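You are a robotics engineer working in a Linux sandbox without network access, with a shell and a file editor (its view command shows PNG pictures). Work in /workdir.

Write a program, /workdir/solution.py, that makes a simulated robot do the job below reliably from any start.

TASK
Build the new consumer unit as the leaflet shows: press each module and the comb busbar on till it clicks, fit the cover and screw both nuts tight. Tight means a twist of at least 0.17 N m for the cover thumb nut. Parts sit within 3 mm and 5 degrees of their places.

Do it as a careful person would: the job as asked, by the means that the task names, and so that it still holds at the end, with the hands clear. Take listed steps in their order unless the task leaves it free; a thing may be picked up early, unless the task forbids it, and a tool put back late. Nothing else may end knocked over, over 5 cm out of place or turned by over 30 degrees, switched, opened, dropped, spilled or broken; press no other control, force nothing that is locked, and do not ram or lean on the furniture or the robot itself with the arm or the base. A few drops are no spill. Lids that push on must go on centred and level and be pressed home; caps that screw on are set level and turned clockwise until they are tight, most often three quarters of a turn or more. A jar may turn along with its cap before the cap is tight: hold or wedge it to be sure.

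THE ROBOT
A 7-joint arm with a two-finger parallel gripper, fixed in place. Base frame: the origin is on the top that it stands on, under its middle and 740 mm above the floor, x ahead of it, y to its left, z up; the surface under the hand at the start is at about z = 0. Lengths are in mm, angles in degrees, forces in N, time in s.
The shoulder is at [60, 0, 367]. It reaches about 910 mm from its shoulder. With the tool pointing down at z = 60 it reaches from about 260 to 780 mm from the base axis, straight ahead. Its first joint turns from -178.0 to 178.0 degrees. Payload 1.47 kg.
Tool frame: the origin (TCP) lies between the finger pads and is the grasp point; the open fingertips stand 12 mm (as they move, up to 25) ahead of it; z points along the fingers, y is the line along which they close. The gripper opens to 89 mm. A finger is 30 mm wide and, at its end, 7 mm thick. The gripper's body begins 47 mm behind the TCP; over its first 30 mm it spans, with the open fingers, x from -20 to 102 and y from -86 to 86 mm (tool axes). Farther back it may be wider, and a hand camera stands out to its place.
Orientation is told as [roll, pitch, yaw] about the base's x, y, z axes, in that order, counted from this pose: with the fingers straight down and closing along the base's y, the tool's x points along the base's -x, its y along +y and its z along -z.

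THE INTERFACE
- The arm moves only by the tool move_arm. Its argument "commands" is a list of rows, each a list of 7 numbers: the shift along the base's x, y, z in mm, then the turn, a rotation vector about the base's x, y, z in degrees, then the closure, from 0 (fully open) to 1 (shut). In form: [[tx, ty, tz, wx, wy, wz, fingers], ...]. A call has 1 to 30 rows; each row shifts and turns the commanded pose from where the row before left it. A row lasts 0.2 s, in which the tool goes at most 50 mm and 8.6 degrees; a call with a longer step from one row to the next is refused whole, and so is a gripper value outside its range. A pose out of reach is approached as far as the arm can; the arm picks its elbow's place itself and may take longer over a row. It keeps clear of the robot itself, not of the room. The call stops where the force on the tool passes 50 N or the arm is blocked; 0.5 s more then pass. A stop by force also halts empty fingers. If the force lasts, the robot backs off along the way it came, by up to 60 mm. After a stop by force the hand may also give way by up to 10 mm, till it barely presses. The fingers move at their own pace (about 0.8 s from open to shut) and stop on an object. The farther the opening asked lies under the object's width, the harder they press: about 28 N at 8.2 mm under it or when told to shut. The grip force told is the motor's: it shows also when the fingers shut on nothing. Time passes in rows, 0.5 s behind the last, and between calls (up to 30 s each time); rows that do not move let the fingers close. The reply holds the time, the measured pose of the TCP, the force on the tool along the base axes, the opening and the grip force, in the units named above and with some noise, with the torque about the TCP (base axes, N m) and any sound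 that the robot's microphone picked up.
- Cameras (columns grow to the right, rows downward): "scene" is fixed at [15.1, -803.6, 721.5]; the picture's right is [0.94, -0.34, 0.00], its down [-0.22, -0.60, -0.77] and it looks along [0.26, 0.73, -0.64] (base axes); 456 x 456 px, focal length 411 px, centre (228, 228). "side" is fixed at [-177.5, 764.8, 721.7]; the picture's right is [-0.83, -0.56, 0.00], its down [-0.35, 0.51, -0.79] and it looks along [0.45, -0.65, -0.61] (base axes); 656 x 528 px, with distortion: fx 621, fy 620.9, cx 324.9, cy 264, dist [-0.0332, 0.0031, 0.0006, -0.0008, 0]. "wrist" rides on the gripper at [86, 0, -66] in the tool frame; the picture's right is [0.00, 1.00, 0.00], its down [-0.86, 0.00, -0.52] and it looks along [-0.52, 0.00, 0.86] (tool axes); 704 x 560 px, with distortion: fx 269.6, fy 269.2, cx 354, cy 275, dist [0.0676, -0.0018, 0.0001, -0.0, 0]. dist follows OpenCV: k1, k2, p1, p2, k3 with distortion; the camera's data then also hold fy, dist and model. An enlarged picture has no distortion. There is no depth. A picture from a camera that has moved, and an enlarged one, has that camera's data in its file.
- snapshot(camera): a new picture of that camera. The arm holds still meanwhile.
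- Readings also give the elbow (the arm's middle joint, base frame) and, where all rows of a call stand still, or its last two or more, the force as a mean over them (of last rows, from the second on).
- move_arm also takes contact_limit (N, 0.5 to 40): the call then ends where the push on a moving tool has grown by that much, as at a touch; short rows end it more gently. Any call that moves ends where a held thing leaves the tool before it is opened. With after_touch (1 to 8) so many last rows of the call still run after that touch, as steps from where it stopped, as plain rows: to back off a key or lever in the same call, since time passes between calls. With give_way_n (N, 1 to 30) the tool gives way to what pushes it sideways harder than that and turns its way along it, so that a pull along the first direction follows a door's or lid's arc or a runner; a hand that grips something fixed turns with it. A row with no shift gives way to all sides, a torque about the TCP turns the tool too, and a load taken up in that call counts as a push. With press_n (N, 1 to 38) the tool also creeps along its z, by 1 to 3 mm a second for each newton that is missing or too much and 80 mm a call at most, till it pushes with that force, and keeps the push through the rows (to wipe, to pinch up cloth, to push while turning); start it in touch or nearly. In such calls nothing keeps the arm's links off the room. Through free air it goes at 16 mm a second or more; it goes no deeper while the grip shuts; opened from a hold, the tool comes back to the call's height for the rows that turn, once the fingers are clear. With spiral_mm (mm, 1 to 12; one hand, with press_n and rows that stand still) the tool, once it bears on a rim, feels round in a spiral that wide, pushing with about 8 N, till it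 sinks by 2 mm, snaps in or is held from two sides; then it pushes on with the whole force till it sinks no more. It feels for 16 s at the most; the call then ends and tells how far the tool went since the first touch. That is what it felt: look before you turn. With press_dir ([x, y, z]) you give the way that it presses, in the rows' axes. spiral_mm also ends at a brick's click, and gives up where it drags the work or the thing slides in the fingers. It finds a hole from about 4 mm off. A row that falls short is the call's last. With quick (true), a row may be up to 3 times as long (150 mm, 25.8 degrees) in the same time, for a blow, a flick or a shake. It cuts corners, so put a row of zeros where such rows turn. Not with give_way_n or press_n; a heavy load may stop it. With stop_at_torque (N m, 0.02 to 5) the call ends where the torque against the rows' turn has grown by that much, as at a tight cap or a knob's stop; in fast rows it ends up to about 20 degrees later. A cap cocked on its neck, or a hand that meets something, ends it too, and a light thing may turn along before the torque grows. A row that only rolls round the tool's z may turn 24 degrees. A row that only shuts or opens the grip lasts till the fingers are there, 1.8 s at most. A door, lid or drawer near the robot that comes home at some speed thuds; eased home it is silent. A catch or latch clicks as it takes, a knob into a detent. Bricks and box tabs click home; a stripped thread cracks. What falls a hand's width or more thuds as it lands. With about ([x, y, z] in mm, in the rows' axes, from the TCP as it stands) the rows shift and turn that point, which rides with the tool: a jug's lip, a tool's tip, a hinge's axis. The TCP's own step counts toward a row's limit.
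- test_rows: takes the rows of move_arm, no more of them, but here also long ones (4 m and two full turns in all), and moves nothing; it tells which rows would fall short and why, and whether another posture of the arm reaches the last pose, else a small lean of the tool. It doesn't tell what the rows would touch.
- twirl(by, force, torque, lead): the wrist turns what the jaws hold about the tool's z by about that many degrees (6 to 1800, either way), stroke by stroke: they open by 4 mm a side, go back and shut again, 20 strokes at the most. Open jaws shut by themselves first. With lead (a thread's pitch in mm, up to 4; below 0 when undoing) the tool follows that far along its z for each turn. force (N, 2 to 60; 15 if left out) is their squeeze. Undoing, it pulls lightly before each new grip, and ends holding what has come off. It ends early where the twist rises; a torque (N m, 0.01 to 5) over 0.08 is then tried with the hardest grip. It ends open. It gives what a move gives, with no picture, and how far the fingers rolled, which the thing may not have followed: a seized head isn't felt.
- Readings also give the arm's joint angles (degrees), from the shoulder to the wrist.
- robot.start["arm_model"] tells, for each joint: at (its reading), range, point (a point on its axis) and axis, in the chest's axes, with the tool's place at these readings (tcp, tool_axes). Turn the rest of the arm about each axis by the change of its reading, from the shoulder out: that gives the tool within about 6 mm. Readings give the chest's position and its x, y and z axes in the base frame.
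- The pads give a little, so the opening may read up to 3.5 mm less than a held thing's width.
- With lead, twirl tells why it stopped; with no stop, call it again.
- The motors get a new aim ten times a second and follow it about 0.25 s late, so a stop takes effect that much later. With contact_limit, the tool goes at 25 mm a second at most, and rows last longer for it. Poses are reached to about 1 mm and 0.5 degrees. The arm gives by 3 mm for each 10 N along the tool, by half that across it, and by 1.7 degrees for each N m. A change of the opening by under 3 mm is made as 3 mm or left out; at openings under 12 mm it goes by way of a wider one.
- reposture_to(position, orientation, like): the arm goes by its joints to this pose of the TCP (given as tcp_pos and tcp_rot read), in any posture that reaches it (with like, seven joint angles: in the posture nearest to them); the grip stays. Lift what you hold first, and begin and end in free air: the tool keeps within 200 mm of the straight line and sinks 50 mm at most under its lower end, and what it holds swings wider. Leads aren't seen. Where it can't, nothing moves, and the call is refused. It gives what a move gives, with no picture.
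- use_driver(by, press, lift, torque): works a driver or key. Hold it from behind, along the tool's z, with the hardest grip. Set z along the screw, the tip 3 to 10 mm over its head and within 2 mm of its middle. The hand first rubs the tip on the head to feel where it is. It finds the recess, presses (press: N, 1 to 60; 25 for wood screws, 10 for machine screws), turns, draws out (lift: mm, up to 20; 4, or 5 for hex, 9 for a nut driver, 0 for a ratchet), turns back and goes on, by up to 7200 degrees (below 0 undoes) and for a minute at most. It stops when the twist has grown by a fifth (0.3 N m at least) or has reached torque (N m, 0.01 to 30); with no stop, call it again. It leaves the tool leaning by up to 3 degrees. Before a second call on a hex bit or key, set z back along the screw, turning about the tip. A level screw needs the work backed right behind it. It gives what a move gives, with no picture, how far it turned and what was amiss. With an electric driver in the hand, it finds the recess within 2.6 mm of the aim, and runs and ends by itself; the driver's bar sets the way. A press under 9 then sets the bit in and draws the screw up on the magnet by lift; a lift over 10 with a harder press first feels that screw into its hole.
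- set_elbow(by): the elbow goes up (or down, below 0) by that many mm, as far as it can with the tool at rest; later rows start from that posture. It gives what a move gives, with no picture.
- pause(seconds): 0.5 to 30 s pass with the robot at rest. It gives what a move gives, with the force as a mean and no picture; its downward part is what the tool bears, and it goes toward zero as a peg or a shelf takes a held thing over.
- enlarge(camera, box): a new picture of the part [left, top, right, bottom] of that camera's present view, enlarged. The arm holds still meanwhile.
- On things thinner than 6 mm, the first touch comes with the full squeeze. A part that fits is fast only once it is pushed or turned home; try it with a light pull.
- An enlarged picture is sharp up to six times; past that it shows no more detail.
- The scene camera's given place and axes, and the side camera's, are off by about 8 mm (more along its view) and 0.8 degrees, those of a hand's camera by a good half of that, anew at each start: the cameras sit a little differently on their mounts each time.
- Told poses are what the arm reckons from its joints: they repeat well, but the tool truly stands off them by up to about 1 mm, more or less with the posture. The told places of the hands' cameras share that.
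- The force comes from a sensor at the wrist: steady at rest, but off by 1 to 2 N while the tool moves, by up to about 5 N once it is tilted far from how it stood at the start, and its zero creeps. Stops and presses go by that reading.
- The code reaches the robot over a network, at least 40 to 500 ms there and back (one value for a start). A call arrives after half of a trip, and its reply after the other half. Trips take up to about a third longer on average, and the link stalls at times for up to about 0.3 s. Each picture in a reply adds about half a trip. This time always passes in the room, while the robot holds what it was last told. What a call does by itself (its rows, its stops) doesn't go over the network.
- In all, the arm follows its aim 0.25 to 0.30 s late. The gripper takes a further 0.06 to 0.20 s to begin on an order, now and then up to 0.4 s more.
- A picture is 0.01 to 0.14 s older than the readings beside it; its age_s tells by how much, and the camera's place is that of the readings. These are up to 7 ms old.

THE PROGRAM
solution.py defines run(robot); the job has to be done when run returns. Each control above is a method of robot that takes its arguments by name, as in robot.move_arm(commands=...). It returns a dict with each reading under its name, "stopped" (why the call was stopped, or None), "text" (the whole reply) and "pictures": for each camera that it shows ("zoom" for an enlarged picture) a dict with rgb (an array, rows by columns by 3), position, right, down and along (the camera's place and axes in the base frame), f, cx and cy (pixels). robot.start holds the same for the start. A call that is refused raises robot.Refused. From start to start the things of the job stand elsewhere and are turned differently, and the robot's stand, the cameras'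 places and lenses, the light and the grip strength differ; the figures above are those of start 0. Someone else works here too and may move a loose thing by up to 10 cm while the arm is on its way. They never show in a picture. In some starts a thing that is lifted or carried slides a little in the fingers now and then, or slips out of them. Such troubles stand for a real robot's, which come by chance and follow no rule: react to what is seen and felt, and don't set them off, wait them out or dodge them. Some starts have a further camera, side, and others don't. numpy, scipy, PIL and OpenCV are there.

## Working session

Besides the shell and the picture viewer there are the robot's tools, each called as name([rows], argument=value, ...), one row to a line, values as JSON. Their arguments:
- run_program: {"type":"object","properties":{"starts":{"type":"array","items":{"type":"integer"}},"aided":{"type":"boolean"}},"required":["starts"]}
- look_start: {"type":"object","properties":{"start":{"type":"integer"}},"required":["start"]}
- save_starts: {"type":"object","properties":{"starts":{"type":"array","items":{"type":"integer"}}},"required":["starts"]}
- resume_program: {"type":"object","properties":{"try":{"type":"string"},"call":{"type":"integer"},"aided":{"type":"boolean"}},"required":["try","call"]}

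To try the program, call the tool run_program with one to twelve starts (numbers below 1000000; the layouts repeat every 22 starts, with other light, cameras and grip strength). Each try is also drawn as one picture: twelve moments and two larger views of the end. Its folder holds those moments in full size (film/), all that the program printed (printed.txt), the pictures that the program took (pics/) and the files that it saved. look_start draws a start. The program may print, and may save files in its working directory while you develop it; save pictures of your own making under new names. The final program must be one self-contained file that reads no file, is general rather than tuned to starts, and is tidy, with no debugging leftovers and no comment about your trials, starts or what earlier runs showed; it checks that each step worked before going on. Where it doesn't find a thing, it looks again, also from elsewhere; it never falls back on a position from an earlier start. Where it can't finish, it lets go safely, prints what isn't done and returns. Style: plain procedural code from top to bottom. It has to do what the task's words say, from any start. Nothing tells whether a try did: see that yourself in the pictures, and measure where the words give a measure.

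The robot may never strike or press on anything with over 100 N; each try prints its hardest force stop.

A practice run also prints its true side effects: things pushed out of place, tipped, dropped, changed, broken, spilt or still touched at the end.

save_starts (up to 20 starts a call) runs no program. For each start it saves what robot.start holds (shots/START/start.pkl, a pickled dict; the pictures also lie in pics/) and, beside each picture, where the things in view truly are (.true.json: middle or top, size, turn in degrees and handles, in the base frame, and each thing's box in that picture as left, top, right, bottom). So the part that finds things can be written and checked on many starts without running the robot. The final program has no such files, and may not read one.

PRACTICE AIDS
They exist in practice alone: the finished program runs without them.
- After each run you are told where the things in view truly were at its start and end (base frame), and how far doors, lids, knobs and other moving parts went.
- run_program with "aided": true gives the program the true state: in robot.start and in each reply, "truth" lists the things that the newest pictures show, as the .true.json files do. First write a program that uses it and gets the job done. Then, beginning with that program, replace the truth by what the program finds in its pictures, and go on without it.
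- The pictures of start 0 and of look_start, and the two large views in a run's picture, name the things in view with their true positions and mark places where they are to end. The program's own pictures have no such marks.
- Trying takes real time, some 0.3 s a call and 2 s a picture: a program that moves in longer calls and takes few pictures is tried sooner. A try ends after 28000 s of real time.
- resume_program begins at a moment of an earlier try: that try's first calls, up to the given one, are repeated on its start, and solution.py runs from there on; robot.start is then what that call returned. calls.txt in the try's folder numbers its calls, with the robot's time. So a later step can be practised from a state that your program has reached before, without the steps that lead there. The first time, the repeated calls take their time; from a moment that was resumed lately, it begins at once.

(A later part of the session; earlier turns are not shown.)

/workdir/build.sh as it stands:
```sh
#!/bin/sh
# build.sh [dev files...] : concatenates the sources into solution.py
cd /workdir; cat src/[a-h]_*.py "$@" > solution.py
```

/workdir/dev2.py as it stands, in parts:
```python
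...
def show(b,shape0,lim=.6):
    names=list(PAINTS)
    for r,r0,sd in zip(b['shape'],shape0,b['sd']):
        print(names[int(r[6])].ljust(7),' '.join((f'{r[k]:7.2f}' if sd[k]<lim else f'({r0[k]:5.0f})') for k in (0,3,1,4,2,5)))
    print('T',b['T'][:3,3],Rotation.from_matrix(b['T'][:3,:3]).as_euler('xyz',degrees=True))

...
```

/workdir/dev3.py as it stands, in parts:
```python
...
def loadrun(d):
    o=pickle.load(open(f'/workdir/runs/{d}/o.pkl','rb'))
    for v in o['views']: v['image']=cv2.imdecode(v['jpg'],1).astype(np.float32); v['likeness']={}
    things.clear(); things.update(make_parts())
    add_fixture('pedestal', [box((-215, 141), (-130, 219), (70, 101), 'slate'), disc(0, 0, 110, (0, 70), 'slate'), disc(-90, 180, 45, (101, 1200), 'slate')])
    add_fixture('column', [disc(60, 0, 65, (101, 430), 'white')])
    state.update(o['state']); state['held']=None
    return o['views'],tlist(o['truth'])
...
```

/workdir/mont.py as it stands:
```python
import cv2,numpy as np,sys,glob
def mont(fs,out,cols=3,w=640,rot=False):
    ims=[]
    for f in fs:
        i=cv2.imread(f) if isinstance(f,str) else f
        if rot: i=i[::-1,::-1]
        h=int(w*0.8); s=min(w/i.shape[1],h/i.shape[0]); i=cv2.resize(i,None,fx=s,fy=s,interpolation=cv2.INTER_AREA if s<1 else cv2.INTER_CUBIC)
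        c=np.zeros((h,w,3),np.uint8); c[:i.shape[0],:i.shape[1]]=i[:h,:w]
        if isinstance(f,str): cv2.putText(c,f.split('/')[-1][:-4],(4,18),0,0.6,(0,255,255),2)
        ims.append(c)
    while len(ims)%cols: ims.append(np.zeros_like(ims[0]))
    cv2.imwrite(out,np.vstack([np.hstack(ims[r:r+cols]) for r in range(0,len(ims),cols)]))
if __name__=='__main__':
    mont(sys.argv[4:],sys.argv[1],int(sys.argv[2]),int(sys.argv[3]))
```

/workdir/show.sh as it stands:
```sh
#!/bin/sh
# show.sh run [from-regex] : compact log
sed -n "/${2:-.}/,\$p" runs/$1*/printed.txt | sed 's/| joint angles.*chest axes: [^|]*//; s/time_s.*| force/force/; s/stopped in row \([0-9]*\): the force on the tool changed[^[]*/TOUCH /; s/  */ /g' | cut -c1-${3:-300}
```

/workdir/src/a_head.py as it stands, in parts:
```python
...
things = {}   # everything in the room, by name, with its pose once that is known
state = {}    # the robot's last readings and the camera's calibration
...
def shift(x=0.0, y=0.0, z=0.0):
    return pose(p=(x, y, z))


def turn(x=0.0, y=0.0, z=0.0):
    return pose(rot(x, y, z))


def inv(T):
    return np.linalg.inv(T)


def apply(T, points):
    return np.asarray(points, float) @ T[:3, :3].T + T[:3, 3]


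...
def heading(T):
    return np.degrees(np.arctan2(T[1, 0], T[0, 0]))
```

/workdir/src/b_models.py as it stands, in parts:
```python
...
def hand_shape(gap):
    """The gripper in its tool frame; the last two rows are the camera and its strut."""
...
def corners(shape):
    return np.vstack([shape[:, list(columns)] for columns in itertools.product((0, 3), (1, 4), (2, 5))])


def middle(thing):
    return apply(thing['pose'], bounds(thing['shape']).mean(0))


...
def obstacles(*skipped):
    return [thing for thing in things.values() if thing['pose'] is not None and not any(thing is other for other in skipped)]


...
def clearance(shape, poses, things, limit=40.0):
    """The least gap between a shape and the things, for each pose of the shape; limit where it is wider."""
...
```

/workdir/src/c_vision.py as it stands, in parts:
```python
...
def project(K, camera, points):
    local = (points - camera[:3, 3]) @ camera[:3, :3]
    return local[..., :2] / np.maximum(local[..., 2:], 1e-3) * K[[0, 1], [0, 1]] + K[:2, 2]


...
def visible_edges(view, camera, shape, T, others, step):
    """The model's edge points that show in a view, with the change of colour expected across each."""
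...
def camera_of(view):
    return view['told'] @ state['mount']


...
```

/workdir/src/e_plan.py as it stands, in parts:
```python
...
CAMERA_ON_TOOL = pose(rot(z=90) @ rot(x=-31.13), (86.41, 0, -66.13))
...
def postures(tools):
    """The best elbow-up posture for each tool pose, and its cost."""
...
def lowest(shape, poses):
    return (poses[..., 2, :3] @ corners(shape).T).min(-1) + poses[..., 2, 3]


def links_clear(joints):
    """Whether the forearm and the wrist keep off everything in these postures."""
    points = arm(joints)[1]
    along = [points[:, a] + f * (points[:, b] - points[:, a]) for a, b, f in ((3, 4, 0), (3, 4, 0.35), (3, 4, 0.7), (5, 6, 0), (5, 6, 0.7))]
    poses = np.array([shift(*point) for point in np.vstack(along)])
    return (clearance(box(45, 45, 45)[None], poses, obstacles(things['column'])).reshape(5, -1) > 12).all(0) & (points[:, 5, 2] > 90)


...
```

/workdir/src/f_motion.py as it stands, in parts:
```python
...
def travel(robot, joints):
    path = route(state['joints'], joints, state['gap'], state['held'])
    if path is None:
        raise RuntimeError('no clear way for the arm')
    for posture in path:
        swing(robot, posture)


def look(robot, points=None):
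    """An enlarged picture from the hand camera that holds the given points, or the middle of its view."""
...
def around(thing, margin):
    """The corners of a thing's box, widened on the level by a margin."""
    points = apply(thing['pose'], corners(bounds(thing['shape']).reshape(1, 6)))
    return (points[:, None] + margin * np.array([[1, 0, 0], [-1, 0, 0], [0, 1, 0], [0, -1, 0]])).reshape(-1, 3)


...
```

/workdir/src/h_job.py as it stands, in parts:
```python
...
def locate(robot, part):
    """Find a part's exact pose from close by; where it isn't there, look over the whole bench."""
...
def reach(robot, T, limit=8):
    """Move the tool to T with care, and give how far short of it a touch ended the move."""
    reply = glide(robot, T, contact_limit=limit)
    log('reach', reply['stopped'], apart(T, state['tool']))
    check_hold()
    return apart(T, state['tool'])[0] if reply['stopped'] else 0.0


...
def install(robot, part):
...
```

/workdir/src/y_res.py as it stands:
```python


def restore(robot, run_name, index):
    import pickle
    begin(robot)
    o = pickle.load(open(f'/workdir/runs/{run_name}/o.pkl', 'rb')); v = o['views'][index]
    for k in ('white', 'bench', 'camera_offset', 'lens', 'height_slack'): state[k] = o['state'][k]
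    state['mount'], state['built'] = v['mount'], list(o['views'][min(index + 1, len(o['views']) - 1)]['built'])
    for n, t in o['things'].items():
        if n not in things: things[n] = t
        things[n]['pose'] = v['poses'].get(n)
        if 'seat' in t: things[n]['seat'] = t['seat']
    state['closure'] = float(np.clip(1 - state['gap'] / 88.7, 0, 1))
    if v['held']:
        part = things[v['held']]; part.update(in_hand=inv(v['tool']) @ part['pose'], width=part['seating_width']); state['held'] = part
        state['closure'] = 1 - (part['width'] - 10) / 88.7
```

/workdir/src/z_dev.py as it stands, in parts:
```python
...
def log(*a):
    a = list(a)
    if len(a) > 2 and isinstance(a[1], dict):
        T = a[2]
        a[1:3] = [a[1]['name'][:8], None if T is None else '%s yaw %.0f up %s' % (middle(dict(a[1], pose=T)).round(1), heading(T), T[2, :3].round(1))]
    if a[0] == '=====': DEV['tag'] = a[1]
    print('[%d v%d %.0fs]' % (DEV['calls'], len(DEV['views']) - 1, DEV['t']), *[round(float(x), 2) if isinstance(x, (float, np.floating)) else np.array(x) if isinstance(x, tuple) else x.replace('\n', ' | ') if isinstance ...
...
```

View /workdir/runs/015_start88/film.png

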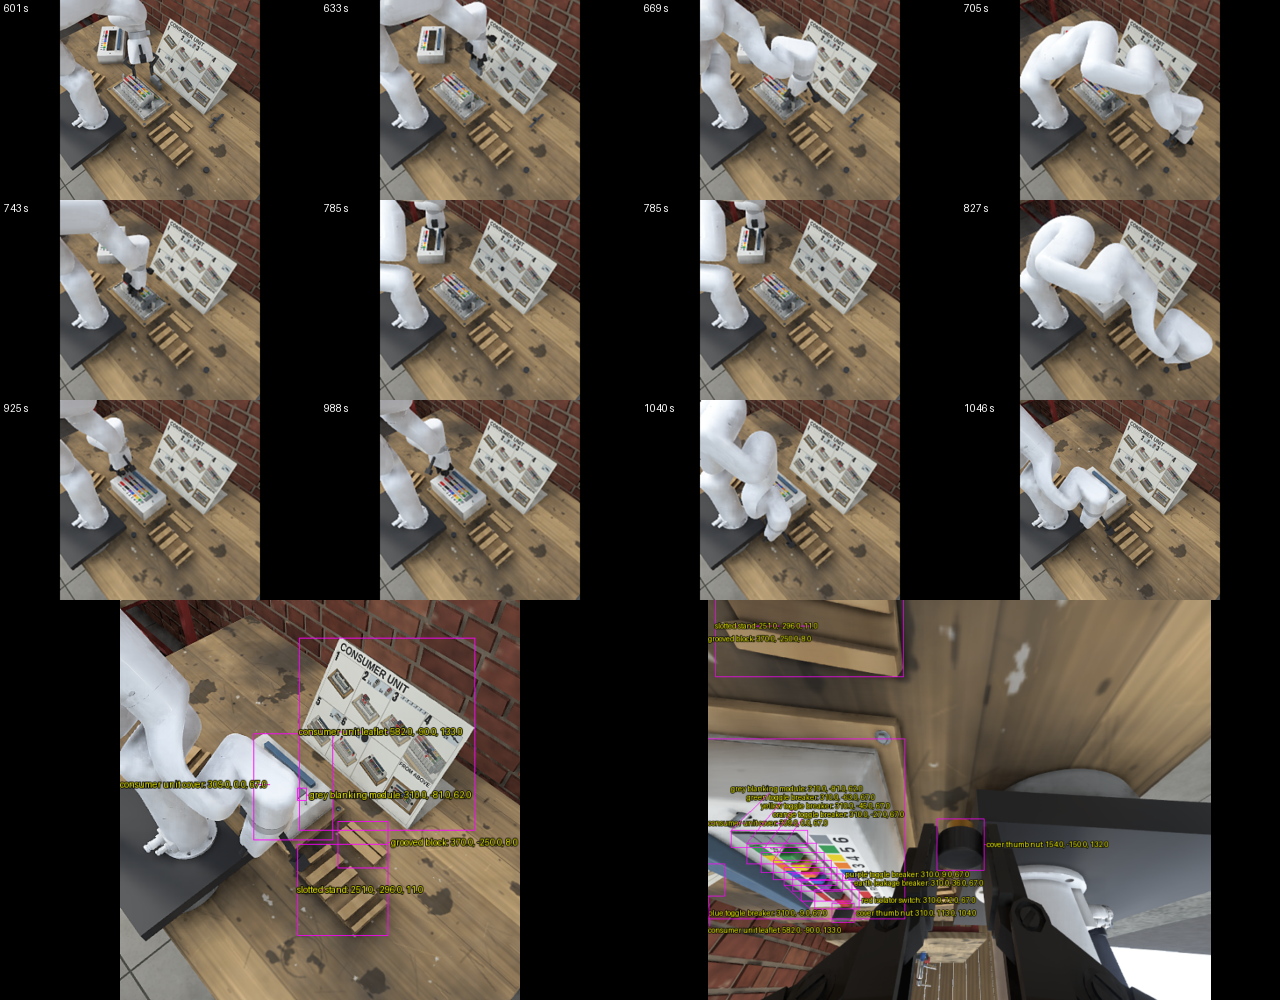

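```bash
cd /workdir
cat > /tmp/b.py <<'E'
import sys; sys.path.insert(0,'/workdir')
from dev3 import *
V,t=loadrun('015_start88')
ims=[]
for i in (0,1,2,3,4,7,8):
    v=V[i]; state['mount']=v['mount']; th=dict(things['blanking module'],pose=v['poses']['blanking module'])
    uv=project(v['K'],camera_of(v),apply(th['pose'],corners(th['shape']))); c=(uv.min(0)+uv.max(0))/2; r=np.ptp(uv,axis=0).max()/2+15
    M=np.array([[250/r,0,250-c[0]*250/r],[0,250/r,250-c[1]*250/r]])
    im=cv2.warpAffine(np.clip(v['image']*1.5,0,255).astype(np.uint8)[...,::-1],M,(500,500),flags=cv2.INTER_CUBIC)
    p=project(v['K'],camera_of(v),apply(th['pose'],[[0,-50,46]]))[0]; cv2.circle(im,tuple(int(x) for x in M@[*p,1]),5,(0,0,255),-1)
    ims.append(im)
mont(ims,'v/a.png',4,500)
E
python3 /tmp/b.py
```

```text
(no output)
```

View /workdir/v/a.png

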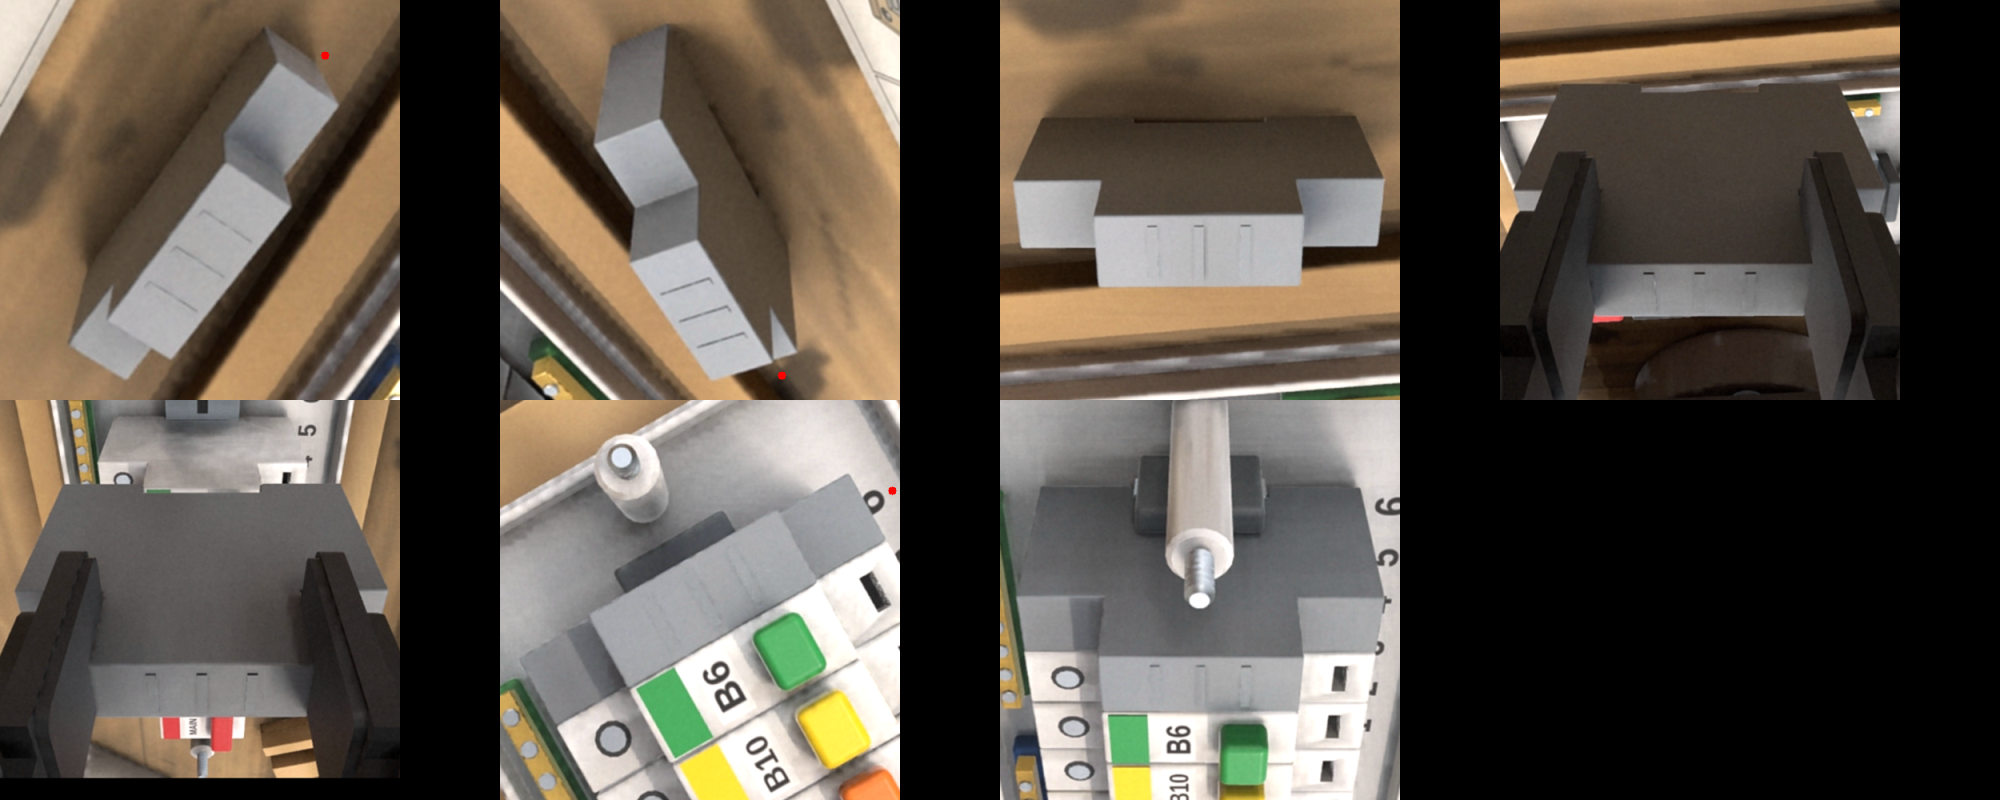

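```bash
cd /workdir; cat > src/y_run.py <<'E'
def run(robot):
    robot.start['pictures'] = {'wrist': dict(f=1, cx=0, cy=0, position=np.zeros(3))}
    restore(robot, '013_start88', 86)
    part = things['blanking module']
    locate(robot, part)
    c = middle(part)
    for yaw in (-15, 15, 165, 195):
        cam = shift(*c) @ turn(z=heading(part['pose']) + yaw) @ turn(x=180 - 48) @ shift(z=-290)
        for roll in (0, 90, -90, 180):
            T = cam @ turn(z=roll) @ inv(CAMERA_ON_TOOL)
            q, e = postures(T[None])
            if np.isfinite(e[0]) and clearance(hand_shape(88), T, obstacles())[0] > 25 and links_clear(q)[0] and lowest(hand_shape(88), T) > 100:
                travel(robot, q[0]); look(robot, around(part, 5)); log('view', yaw, roll); break
    _locate = locate
    def loc(robot, p):
        _locate(robot, p)
        if p is part and abs(heading(p['pose'])) < 90: p['pose'] = p['pose'] @ turn(z=180)
    globals()['locate'] = loc
    part['seats'] = part['seats'][:1]
    install(robot, part)
E
sed -i "/log('  settle'/d" src/f_motion.py; sed -i "s/    log('reach', reply\['stopped'\], apart(T, state\['tool'\]))/    log('touch short by', apart(T, state['tool'])[0]) if reply['stopped'] else 0/" src/h_job.py; ./build.sh src/y_res.py src/y_run.py src/z_dev.py
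```

```text
(no output)
```

resume_program(try="013_start88", call=420, aided=true)

```text
start 88: the program ran to its end; ended at 683 s after 56 calls; force stops 0; side effects: none; picture: runs/016_start88/film.png
truly, at the start (base frame, mm): consumer unit cover middle [438.0, 400.0, 41.0], turned -131.0 degrees; red isolator switch middle [402.0, 190.0, 18.0], turned -21.0 degrees; earth leakage breaker middle [250.0, -319.0, 46.0], turned -92.0 degrees; purple toggle breaker middle [254.0, -220.0, 46.0], turned -92.0 degrees; blue toggle breaker middle [206.0, 234.0, 46.0], turned -71.0 degrees; orange toggle breaker middle [249.0, -373.0, 46.0], turned -92.0 degrees; green toggle breaker middle [252.0, -265.0, 46.0], turned -92.0 degrees; grey blanking module middle [436.0, 5.0, 33.0], turned 175.0 degrees; comb busbar middle [501.0, -359.0, 8.0], turned -179.0 degrees; cover thumb nut middle [278.0, -487.0, 11.0], turned -137.0 degrees; cover thumb nut middle [154.0, -150.0, 11.0], turned 132.0 degrees; consumer unit leaflet middle [582.0, -90.0, 133.0], turned -91.0 degrees; slotted stand middle [181.0, 306.0, 11.0], turned -71.0 degrees
truly, at the end (base frame, mm): consumer unit cover middle [438.0, 400.0, 41.0], turned -131.0 degrees; red isolator switch middle [310.0, 72.0, 67.0], turned -90.0 degrees; earth leakage breaker middle [310.0, 36.0, 67.0], turned -90.0 degrees; purple toggle breaker middle [310.0, 9.0, 67.0], turned -90.0 degrees; blue toggle breaker middle [310.0, -9.0, 67.0], turned -90.0 degrees; orange toggle breaker middle [310.0, -27.0, 67.0], turned -90.0 degrees; yellow toggle breaker middle [310.0, -45.0, 67.0], turned -90.0 degrees; green toggle breaker middle [310.0, -63.0, 67.0], turned -90.0 degrees; grey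 blanking module middle [310.0, -81.0, 62.0], turned -90.0 degrees; comb busbar middle [501.0, -359.0, 8.0], turned -179.0 degrees; cover thumb nut middle [278.0, -487.0, 11.0], turned -137.0 degrees; cover thumb nut middle [154.0, -150.0, 11.0], turned 132.0 degrees; consumer unit leaflet middle [582.0, -90.0, 133.0], turned -91.0 degrees; grooved block middle [370.0, -250.0, 8.0], turned -90.0 degrees; slotted stand middle [251.0, -296.0, 11.0], turned -92.0 degrees
[4 v1 612s] find blanking [437.    5.6  32.3] yaw 175 up [-0.  0.  1.] 0.58
[6 v2 617s] view -15 0
[8 v3 618s] view 15 0
[11 v4 622s] view 165 0
[13 v5 623s] view 195 0
[17 v7 629s] find blanking [437.    5.3  32.1] yaw 175 up [-0.  0.  1.] 0.78
[17 v7 629s] plan True 45.0 65.0 65.0 [ 8.5   0.   72.19] [ 0.  0. -1.] [310.75 -80.07  28.82]
[20 v8 636s] hover blanking [437.3   5.3  32.4] yaw 175 up [0. 0. 1.] 0.5 [0.4  0.13]
[25 v8 645s] grip 44.9 24.6 [0.1, 0.9, 0.3]
[28 v9 648s] in hand 0.72 [-0.13 -0.45 -0.09] [0.09 0.4  0.05]
[30 v10 651s] in hand 0.91 [-0.25 -0.26  0.26] [ 0.02 -0.22 -0.06]
[30 v10 651s] sight 0.86 [ 0.26 -0.17  0.05] off [ 0.16 -0.3  91.53] [-0.33  0.07 -0.18]
[34 v11 656s] in hand 0.91 [-0.07  0.17 -0.32] [-0.05 -0.08 -0.07]
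[34 v11 656s] sight 0.91 [0.75 0.06 0.49] off [ 1.59 -0.43 29.92] [ 0.11 -0.01  0.13]
[43 v12 665s] in hand 0.84 [ 0.49 -0.13  0.19] [0.17 0.53 0.24]
[43 v12 665s] sight 0.87 [ 0.66 -0.2   0.41] off [-0.88 -0.04  7.59] [-0.05  0.52 -0.43]
[46 v12 668s] touch short by 6.96
[46 v12 668s] touch [-0.15  0.84  4.92]
[47 v12 670s] press 14 [-0.59  1.07  3.25] [-2.6, -5.0, 14.0]
[48 v12 672s] SOUND ['heard: snap']
[48 v12 672s] press 26 [-0.61 -0.1  -1.84] [-7.1, -3.8, 24.0]
[49 v12 674s] eased [-0.36 -0.18 -1.87] [-2.5, -6.5, 2.9]
[56 v14 683s] seated 0.81 [ 0.2  -0.68  0.26] [-0.99 -0.15 -0.08]
[56 v14 683s] cpu 9.73
```

```bash
cd /workdir; cat > crop.py <<'E'
import sys; sys.path.insert(0,'/workdir')
from dev3 import *
# crop.py RUN name v1,v2,.. [wire] [margin]
d=os.path.basename(glob.glob(f'runs/{sys.argv[1]}*')[0]); V,t=loadrun(d); ims=[]
name=[n for n in things if n.startswith(sys.argv[2])][0]
for i in eval('['+sys.argv[3]+']'):
    v=V[i]; state['mount']=v['mount']; P=v['poses'][name]; th=dict(things[name],pose=P)
    mg=float(sys.argv[5]) if len(sys.argv)>5 else 15
    uv=project(v['K'],camera_of(v),apply(th['pose'],corners(th['shape']))); c=(uv.min(0)+uv.max(0))/2; r=np.ptp(uv,axis=0).max()/2+mg
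    M=np.array([[250/r,0,250-c[0]*250/r],[0,250/r,200-c[1]*250/r]])
    im=cv2.warpAffine(np.clip(v['image']*1.3,0,255).astype(np.uint8)[...,::-1],M,(500,400),flags=cv2.INTER_CUBIC)
    if len(sys.argv)>4 and sys.argv[4]=='1':
        e=visible_edges(v,camera_of(v),th['shape'],P,v['hand'],1.5)
        for p in project(v['K'],camera_of(v),apply(P,e[0])): cv2.circle(im,tuple(int(x) for x in M@[*p,1]),1,(255,0,255),-1)
    cv2.putText(im,str(i),(4,18),0,0.6,(0,255,255),2); ims.append(im)
mont(ims,'v/a.png',min(4,len(ims)),500 if len(ims)<4 else 420)
E
python3 crop.py 016 blank 2,3,4,5
```

```text
(no output)
```

View /workdir/v/a.png

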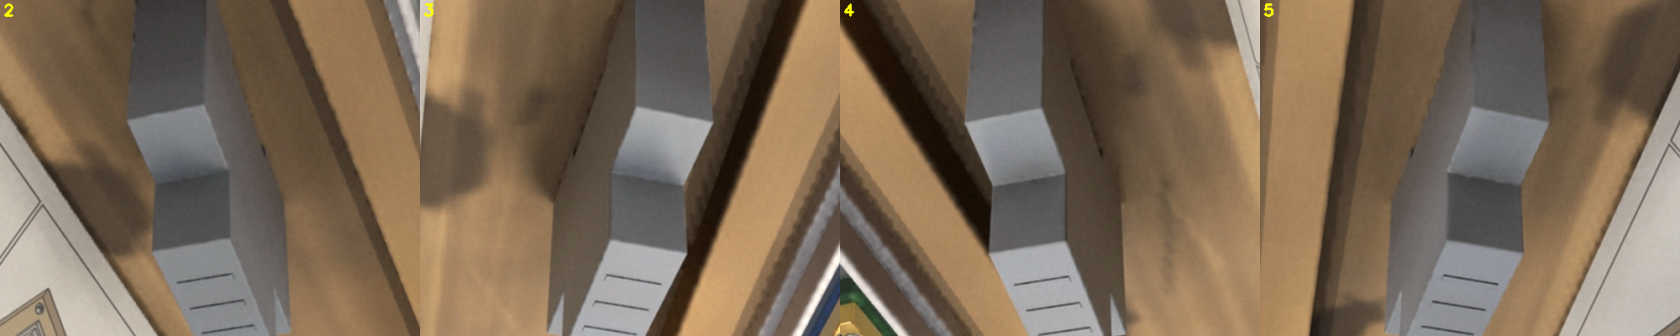

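```bash
cd /workdir; wc src/*; cat build.sh show.sh
```

```text
   62   224  1629 src/a_head.py
  187  1342  9908 src/b_models.py
  169  1250  9005 src/c_vision.py
  180  1333 10433 src/d_detect.py
   23    76  1424 src/e1.py
   25    61  1616 src/e2.py
    9    23   493 src/e3.py
   14    29   744 src/e4.py
  284  2152 16556 src/e_plan.py
  106   594  5168 src/f_motion.py
   78   480  4102 src/g_steps.py
  199   899  8119 src/h_job.py
   59   151  3236 src/kin0.py
   23   110  1027 src/x1.py
   16    88   836 src/y_res.py
   20   112   984 src/y_run.py
   47   307  2782 src/z_dev.py
 1501  9231 78062 total
#!/bin/sh
# build.sh [dev files...] : concatenates the sources into solution.py
cd /workdir; cat src/[a-h]_*.py "$@" > solution.py
#!/bin/sh
# show.sh run [from-regex] : compact log
sed -n "/${2:-.}/,\$p" runs/$1*/printed.txt | sed 's/| joint angles.*chest axes: [^|]*//; s/time_s.*| force/force/; s/stopped in row \([0-9]*\): the force on the tool changed[^[]*/TOUCH /; s/  */ /g' | cut -c1-${3:-300}
```

```bash
cd /workdir; cat src/a_head.py src/b_models.py
```

```text
"""Build the consumer unit: eight modules, the comb busbar, the cover and two thumb nuts.

Every part is modelled by coloured boxes and cylinders. The models are found in the hand
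camera's pictures, fitted to their edges, and used to plan grasps and clear paths.
Lengths are in mm and angles in degrees; poses are 4 x 4 matrices in the base frame.
"""
import itertools

import cv2
import numpy as np
from scipy.spatial import ConvexHull
from scipy.spatial.transform import Rotation

things = {}   # everything in the room, by name, with its pose once that is known
state = {}    # the robot's last readings and the camera's calibration
SURE = 0.42   # the least score at which a thing counts as seen


# ---------------------------------------------------------------- poses

def rot(x=0.0, y=0.0, z=0.0):
    return Rotation.from_rotvec([x, y, z], degrees=True).as_matrix()


def pose(R=np.eye(3), p=(0, 0, 0)):
    T = np.eye(4)
    T[:3, :3], T[:3, 3] = R, p
    return T


def shift(x=0.0, y=0.0, z=0.0):
    return pose(p=(x, y, z))


def turn(x=0.0, y=0.0, z=0.0):
    return pose(rot(x, y, z))


def inv(T):
    return np.linalg.inv(T)


def apply(T, points):
    return np.asarray(points, float) @ T[:3, :3].T + T[:3, 3]


def unit(v):
    return v / np.maximum(np.linalg.norm(v, axis=-1, keepdims=True), 1e-9)


def rotvec(R):
    return Rotation.from_matrix(R).as_rotvec(degrees=True)


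def apart(A, B):
    """Distance and angle between two poses."""
    return np.linalg.norm(A[:3, 3] - B[:3, 3]), np.linalg.norm(rotvec(A[:3, :3] @ B[:3, :3].T))


def heading(T):
    return np.degrees(np.arctan2(T[1, 0], T[0, 0]))


# ---------------------------------------------------------------- models

# Along the rail: each module's place, its ways and its toggle's colour.
MODULES = {'isolator': (-72, 2, 'red'), 'earth leakage breaker': (-36, 2, 'black'), 'purple breaker': (-9, 1, 'purple'),
           'blue breaker': (9, 1, 'blue'), 'orange breaker': (27, 1, 'orange'), 'yellow breaker': (45, 1, 'yellow'),
           'green breaker': (63, 1, 'green'), 'blanking module': (81, 1, None)}
NUTS = {'left nut': -113, 'right nut': 113}
PAINTS = {'wood': (128, 107, 85), 'pine': (165, 137, 102), 'groove': (70, 55, 40), 'white': (178, 177, 177), 'black': (50, 50, 52), 'slate': (76, 77, 83),
          'grey': (124, 128, 134), 'brass': (175, 145, 75), 'copper': (125, 75, 55), 'handle': (85, 108, 133),
          'red': (185, 75, 75), 'purple': (112, 82, 150), 'blue': (75, 108, 180), 'orange': (190, 112, 62),
          'yellow': (210, 195, 80), 'green': (68, 122, 82)}
PAINT = {name: i for i, name in enumerate(PAINTS)}
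RGB = np.array(list(PAINTS.values()), float)


def box(x, y, z, paint='white', round_=False):
    """One row of a shape. A range is (from, to), or one number for plus and minus that."""
    x, y, z = (sorted(r) if np.ndim(r) else (-r, r) for r in (x, y, z))
    return np.array([x[0], y[0], z[0], x[1], y[1], z[1], PAINT[paint], round_], float)


def disc(x, y, radius, z, paint):
    return box((x - radius, x + radius), (y - radius, y + radius), z, paint, True)


def module_shape(ways, colour):
    half = 9 * ways - 0.2
    body = 'white' if colour else 'grey'
    rows = [box(half, 43, (5, 45.9), body), box(half, (-43, -18.2), (0, 5), body), box(half, (18.2, 43), (0, 5), body),
            box(half, 22.5, (45.9, 65.8), body)]
    if colour:
        rows += [box(half - 2.3, (-15.2, -4.8), (65.8, 74.1), colour), box(half - 0.6, (12, 21), (65.8, 66.1), colour),
                 box(half - 1.6, (-22.8, -22.5), (52.2, 63.3), colour)]
        for x in 18 * np.arange(ways) - 9 * (ways - 1):
            rows += [box((x - 4.4, x + 4.4), (-36.5, -33.3), (45.9, 46), 'black'), disc(x, 33, 4, (45.9, 46), 'grey'),
                     box((x - 4.5, x + 4.5), (-43.2, -43), (2, 7), 'black')]
    return np.array(rows)


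def unit_shape():
    rows = [box(154, 94, (0, 18), 'wood'), box(130, 73.9, (18, 25.8), 'white'), box(91, 17.5, (25.8, 33.5), 'white')]
    rows += [box((x - 5.5, x + 5.5), 2.5, (33.5, 33.6), 'slate') for x in np.arange(-81, 82, 18)]
    for s, colour in ((-1, 'blue'), (1, 'green')):
        rows += [box(126.4, (67 * s, 70.3 * s), (25.8, 37), 'white'), box((123 * s, 126.4 * s), 70.3, (25.8, 37), 'white'),
                 box((90.8 * s, 97.7 * s), 15.8, (25.8, 51), 'slate'),
                 disc(113 * s, 0, 7, (25.8, 88.8), 'white'), disc(113 * s, 0, 3, (88.8, 103), 'white'),
                 box((13 * s, 87 * s), (53.8, 62.3), (25.8, 33.5), colour),
                 box((15.2 * s, 84.9 * s), (56, 61), (33.5, 40.3), 'brass'),
                 disc(143 * s, 83, 7.2, (18, 18.4), 'white'), disc(143 * s, -83, 7.2, (18, 18.4), 'white')]
    return np.array(rows)


def cover_shape():
    rows = [box(85.5, (38.1, 53.8), (66.6, 81.2), 'handle')]
    for s in (-1, 1):
        rows += [box(129.4, (23.2 * s, 73.4 * s), (63, 66.6), 'white'), box((91 * s, 129.4 * s), 23.2, (63, 66.6), 'white'),
                 box(129.4, (71 * s, 73.4 * s), (0, 63), 'white'), box((127 * s, 129.4 * s), 71, (0, 63), 'white'),
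                 disc(113 * s, 0, 3.9, (66.8, 67), 'black')]
    edges = [-90, -54, -18, 0, 18, 36, 54, 72, 90]
    paints = ['red', 'black', 'purple', 'blue', 'orange', 'yellow', 'green', 'grey']
    rows += [box((a + 1.45, b - 1.45), (-44.4, -31), (67.2, 67.5), p) for a, b, p in zip(edges, edges[1:], paints)]
    return np.array(rows)


def busbar_shape():
    rows = [box(52.8, 5.75, (8.3, 12.7), 'slate'), box(7.8, (-15.6, 3.9), (8.3, 22.3), 'slate')]
    return np.array(rows + [box((x - 3, x + 3), 0.55, (0, 8.3), 'copper') for x in np.arange(-45, 46, 18)])


def nut_shape():
    return np.array([disc(0, 0, 12.5, (7.6, 20.2), 'black'), disc(0, 0, 8.2, (0, 7.6), 'brass')])


def fingertip(gap):
    """How far the fingertips stand ahead of the TCP."""
    return np.sqrt(55 ** 2 - (gap / 2 - 8.9) ** 2) - 30


def hand_shape(gap):
    """The gripper in its tool frame; the last two rows are the camera and its strut."""
    finger = [(15, (0, 7.5), (-40, 0)), (9, (7, 13), (-40, -8)), (14.5, (0, 20), (-56, -37)),
              (7.5, (12, 36), (-72, -50)), (7.5, (20, 42), (-100, -66))]
    rows = [box(x, s * (gap / 2 + np.array(y)), fingertip(gap) + np.array(z), 'black') for x, y, z in finger for s in (-1, 1)]
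    return np.array(rows + [box((-24, 31), 52, (-80, -46), 'white'), box(38, 52, (-185, -80), 'white'),
                            box((-56, -30), 17, (-120, -82), 'black'), box((70, 106), 14, (-100, -63), 'black'),
                            box((37, 80), 6, (-125, -88), 'black')])


def bounds(shape):
    return np.array([shape[:, :3].min(0), shape[:, 3:6].max(0)])


def corners(shape):
    return np.vstack([shape[:, list(columns)] for columns in itertools.product((0, 3), (1, 4), (2, 5))])


def middle(thing):
    return apply(thing['pose'], bounds(thing['shape']).mean(0))


def size_of(thing):
    return np.ptp(bounds(thing['shape']), axis=0).max()


def solid_rows(shape):
    return shape[(shape[:, 3:6] - shape[:, :3]).min(1) > 0.6]


def resting_poses(shape):
    """The poses in which a shape lies still on a level top, its middle over the origin; the steadiest first."""
    solid = solid_rows(shape)
    points = corners(solid)
    weight = np.average((solid[:, :3] + solid[:, 3:6]) / 2, 0, np.prod(solid[:, 3:6] - solid[:, :3], 1))
    rests = []
    for normal in np.unique(ConvexHull(points).equations[:, :3].round(6) + 0.0, axis=0):
        R = Rotation.align_vectors([[0, 0, -1]], [normal])[0].as_matrix()
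        around = (points - weight) @ R.T
        height = -around[:, 2].min()
        margin = -ConvexHull(around[around[:, 2] < 0.01 - height, :2]).equations[:, 2].max()
        if margin > 0.1 * height:
            centre = R @ bounds(shape).mean(0)
            rests.append((margin / height, pose(R, (-centre[0], -centre[1], height - (R @ weight)[2]))))
    return [T for _, T in sorted(rests, key=lambda rest: -rest[0])]


def make_thing(name, shape, paint, rests=None, solid=None):
    return {'name': name, 'shape': shape, 'paint': PAINT[paint], 'pose': None, 'opaque': True,
            'solid': solid_rows(shape) if solid is None else solid, 'rests': rests or resting_poses(shape)}


def make_parts():
    """The things to look for, by name. Modules may also stand in a slotted stand, the busbar in a grooved block."""
    raised = shift(z=8)
    sheet = np.array([box(210, (0, 306), (-3, 0), 'white')])
    prop = np.array([box(210, y, z, 'white') for y, z in (((0, 306), (-40, 0)), ((20, 250), (-100, 0)), ((50, 190), (-170, 0)))])
    block = np.array([box(60, (-25, 3), (0, 16), 'pine'), box(60, (3, 7.5), (0, 15.8), 'groove'), box(60, (7.5, 25), (0, 16), 'pine')])
    parts = [make_thing('unit', unit_shape(), 'white', [shift()]),
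             make_thing('leaflet', sheet, 'white', [shift(y=-78, z=2) @ turn(x=59.2)], prop),
             make_thing('cover', cover_shape(), 'white', [shift()])]
    for name, (_, ways, colour) in MODULES.items():
        shape = module_shape(ways, colour)
        parts.append(make_thing(name, shape, 'white' if colour else 'grey', [raised] + resting_poses(shape)))
    parts.append(make_thing('busbar', busbar_shape(), 'slate', [raised] + resting_poses(busbar_shape())))
    for name in NUTS:
        parts.append(make_thing(name, nut_shape(), 'black', [shift(), shift(z=20.2) @ turn(x=180), shift(y=10, z=12.5) @ turn(x=90)]))
    parts.append(make_thing('block', block, 'pine', [shift()]))
    return {part['name']: part for part in parts}


def add_fixture(name, rows, T=np.eye(4), opaque=True):
    """Add something to keep clear of. One that isn't opaque is a mere zone, which hides nothing in a picture."""
    things[name] = {'name': name, 'shape': np.array(rows), 'solid': np.array(rows), 'pose': T, 'opaque': opaque}


def obstacles(*skipped):
    return [thing for thing in things.values() if thing['pose'] is not None and not any(thing is other for other in skipped)]


def scenery(*skipped):
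    return [thing for thing in obstacles(*skipped) if thing['opaque']]


def clearance(shape, poses, things, limit=40.0):
    """The least gap between a shape and the things, for each pose of the shape; limit where it is wider."""
    poses = np.reshape(poses, (-1, 4, 4))
    gaps = np.full(len(poses), limit)
    half = (shape[:, 3:6] - shape[:, :3]) / 2
    centres = np.einsum('pij,nj->pni', poses[:, :3, :3], shape[:, :3] + half) + poses[:, None, :3, 3]
    for thing in things:
        R, solid = thing['pose'][:3, :3], thing['solid']
        local, (low, high) = (centres - thing['pose'][:3, 3]) @ R, bounds(solid)
        p, n = np.nonzero(np.linalg.norm(local - local.clip(low, high), axis=2) - np.linalg.norm(half, axis=1) < gaps[:, None])
        size = (solid[:, 3:6] - solid[:, :3]) / 2
        between = local[p, n][:, None] - solid[:, :3] - size
        rough = np.linalg.norm(np.maximum(np.abs(between) - size, 0), axis=2) - np.linalg.norm(half[n], axis=1)[:, None]
        k, m = np.nonzero(rough < gaps[p, None])
        if len(k):
            own = poses[:, :3, :3].transpose(0, 2, 1) @ R
            crossed = unit(np.cross(own[:, :, None], np.eye(3)) + 1e-6).reshape(-1, 9, 3)
            axes = np.concatenate([own, np.broadcast_to(np.eye(3), own.shape), crossed], 1)
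            spans, axes = np.abs(axes @ own.transpose(0, 2, 1))[p[k]], axes[p[k]]
            gap = (np.abs(axes @ between[k, m, :, None]) - np.abs(axes) @ size[m, :, None] - spans @ half[n[k], :, None])
            np.minimum.at(gaps, p[k], gap.max(1)[:, 0])
    return gaps
```

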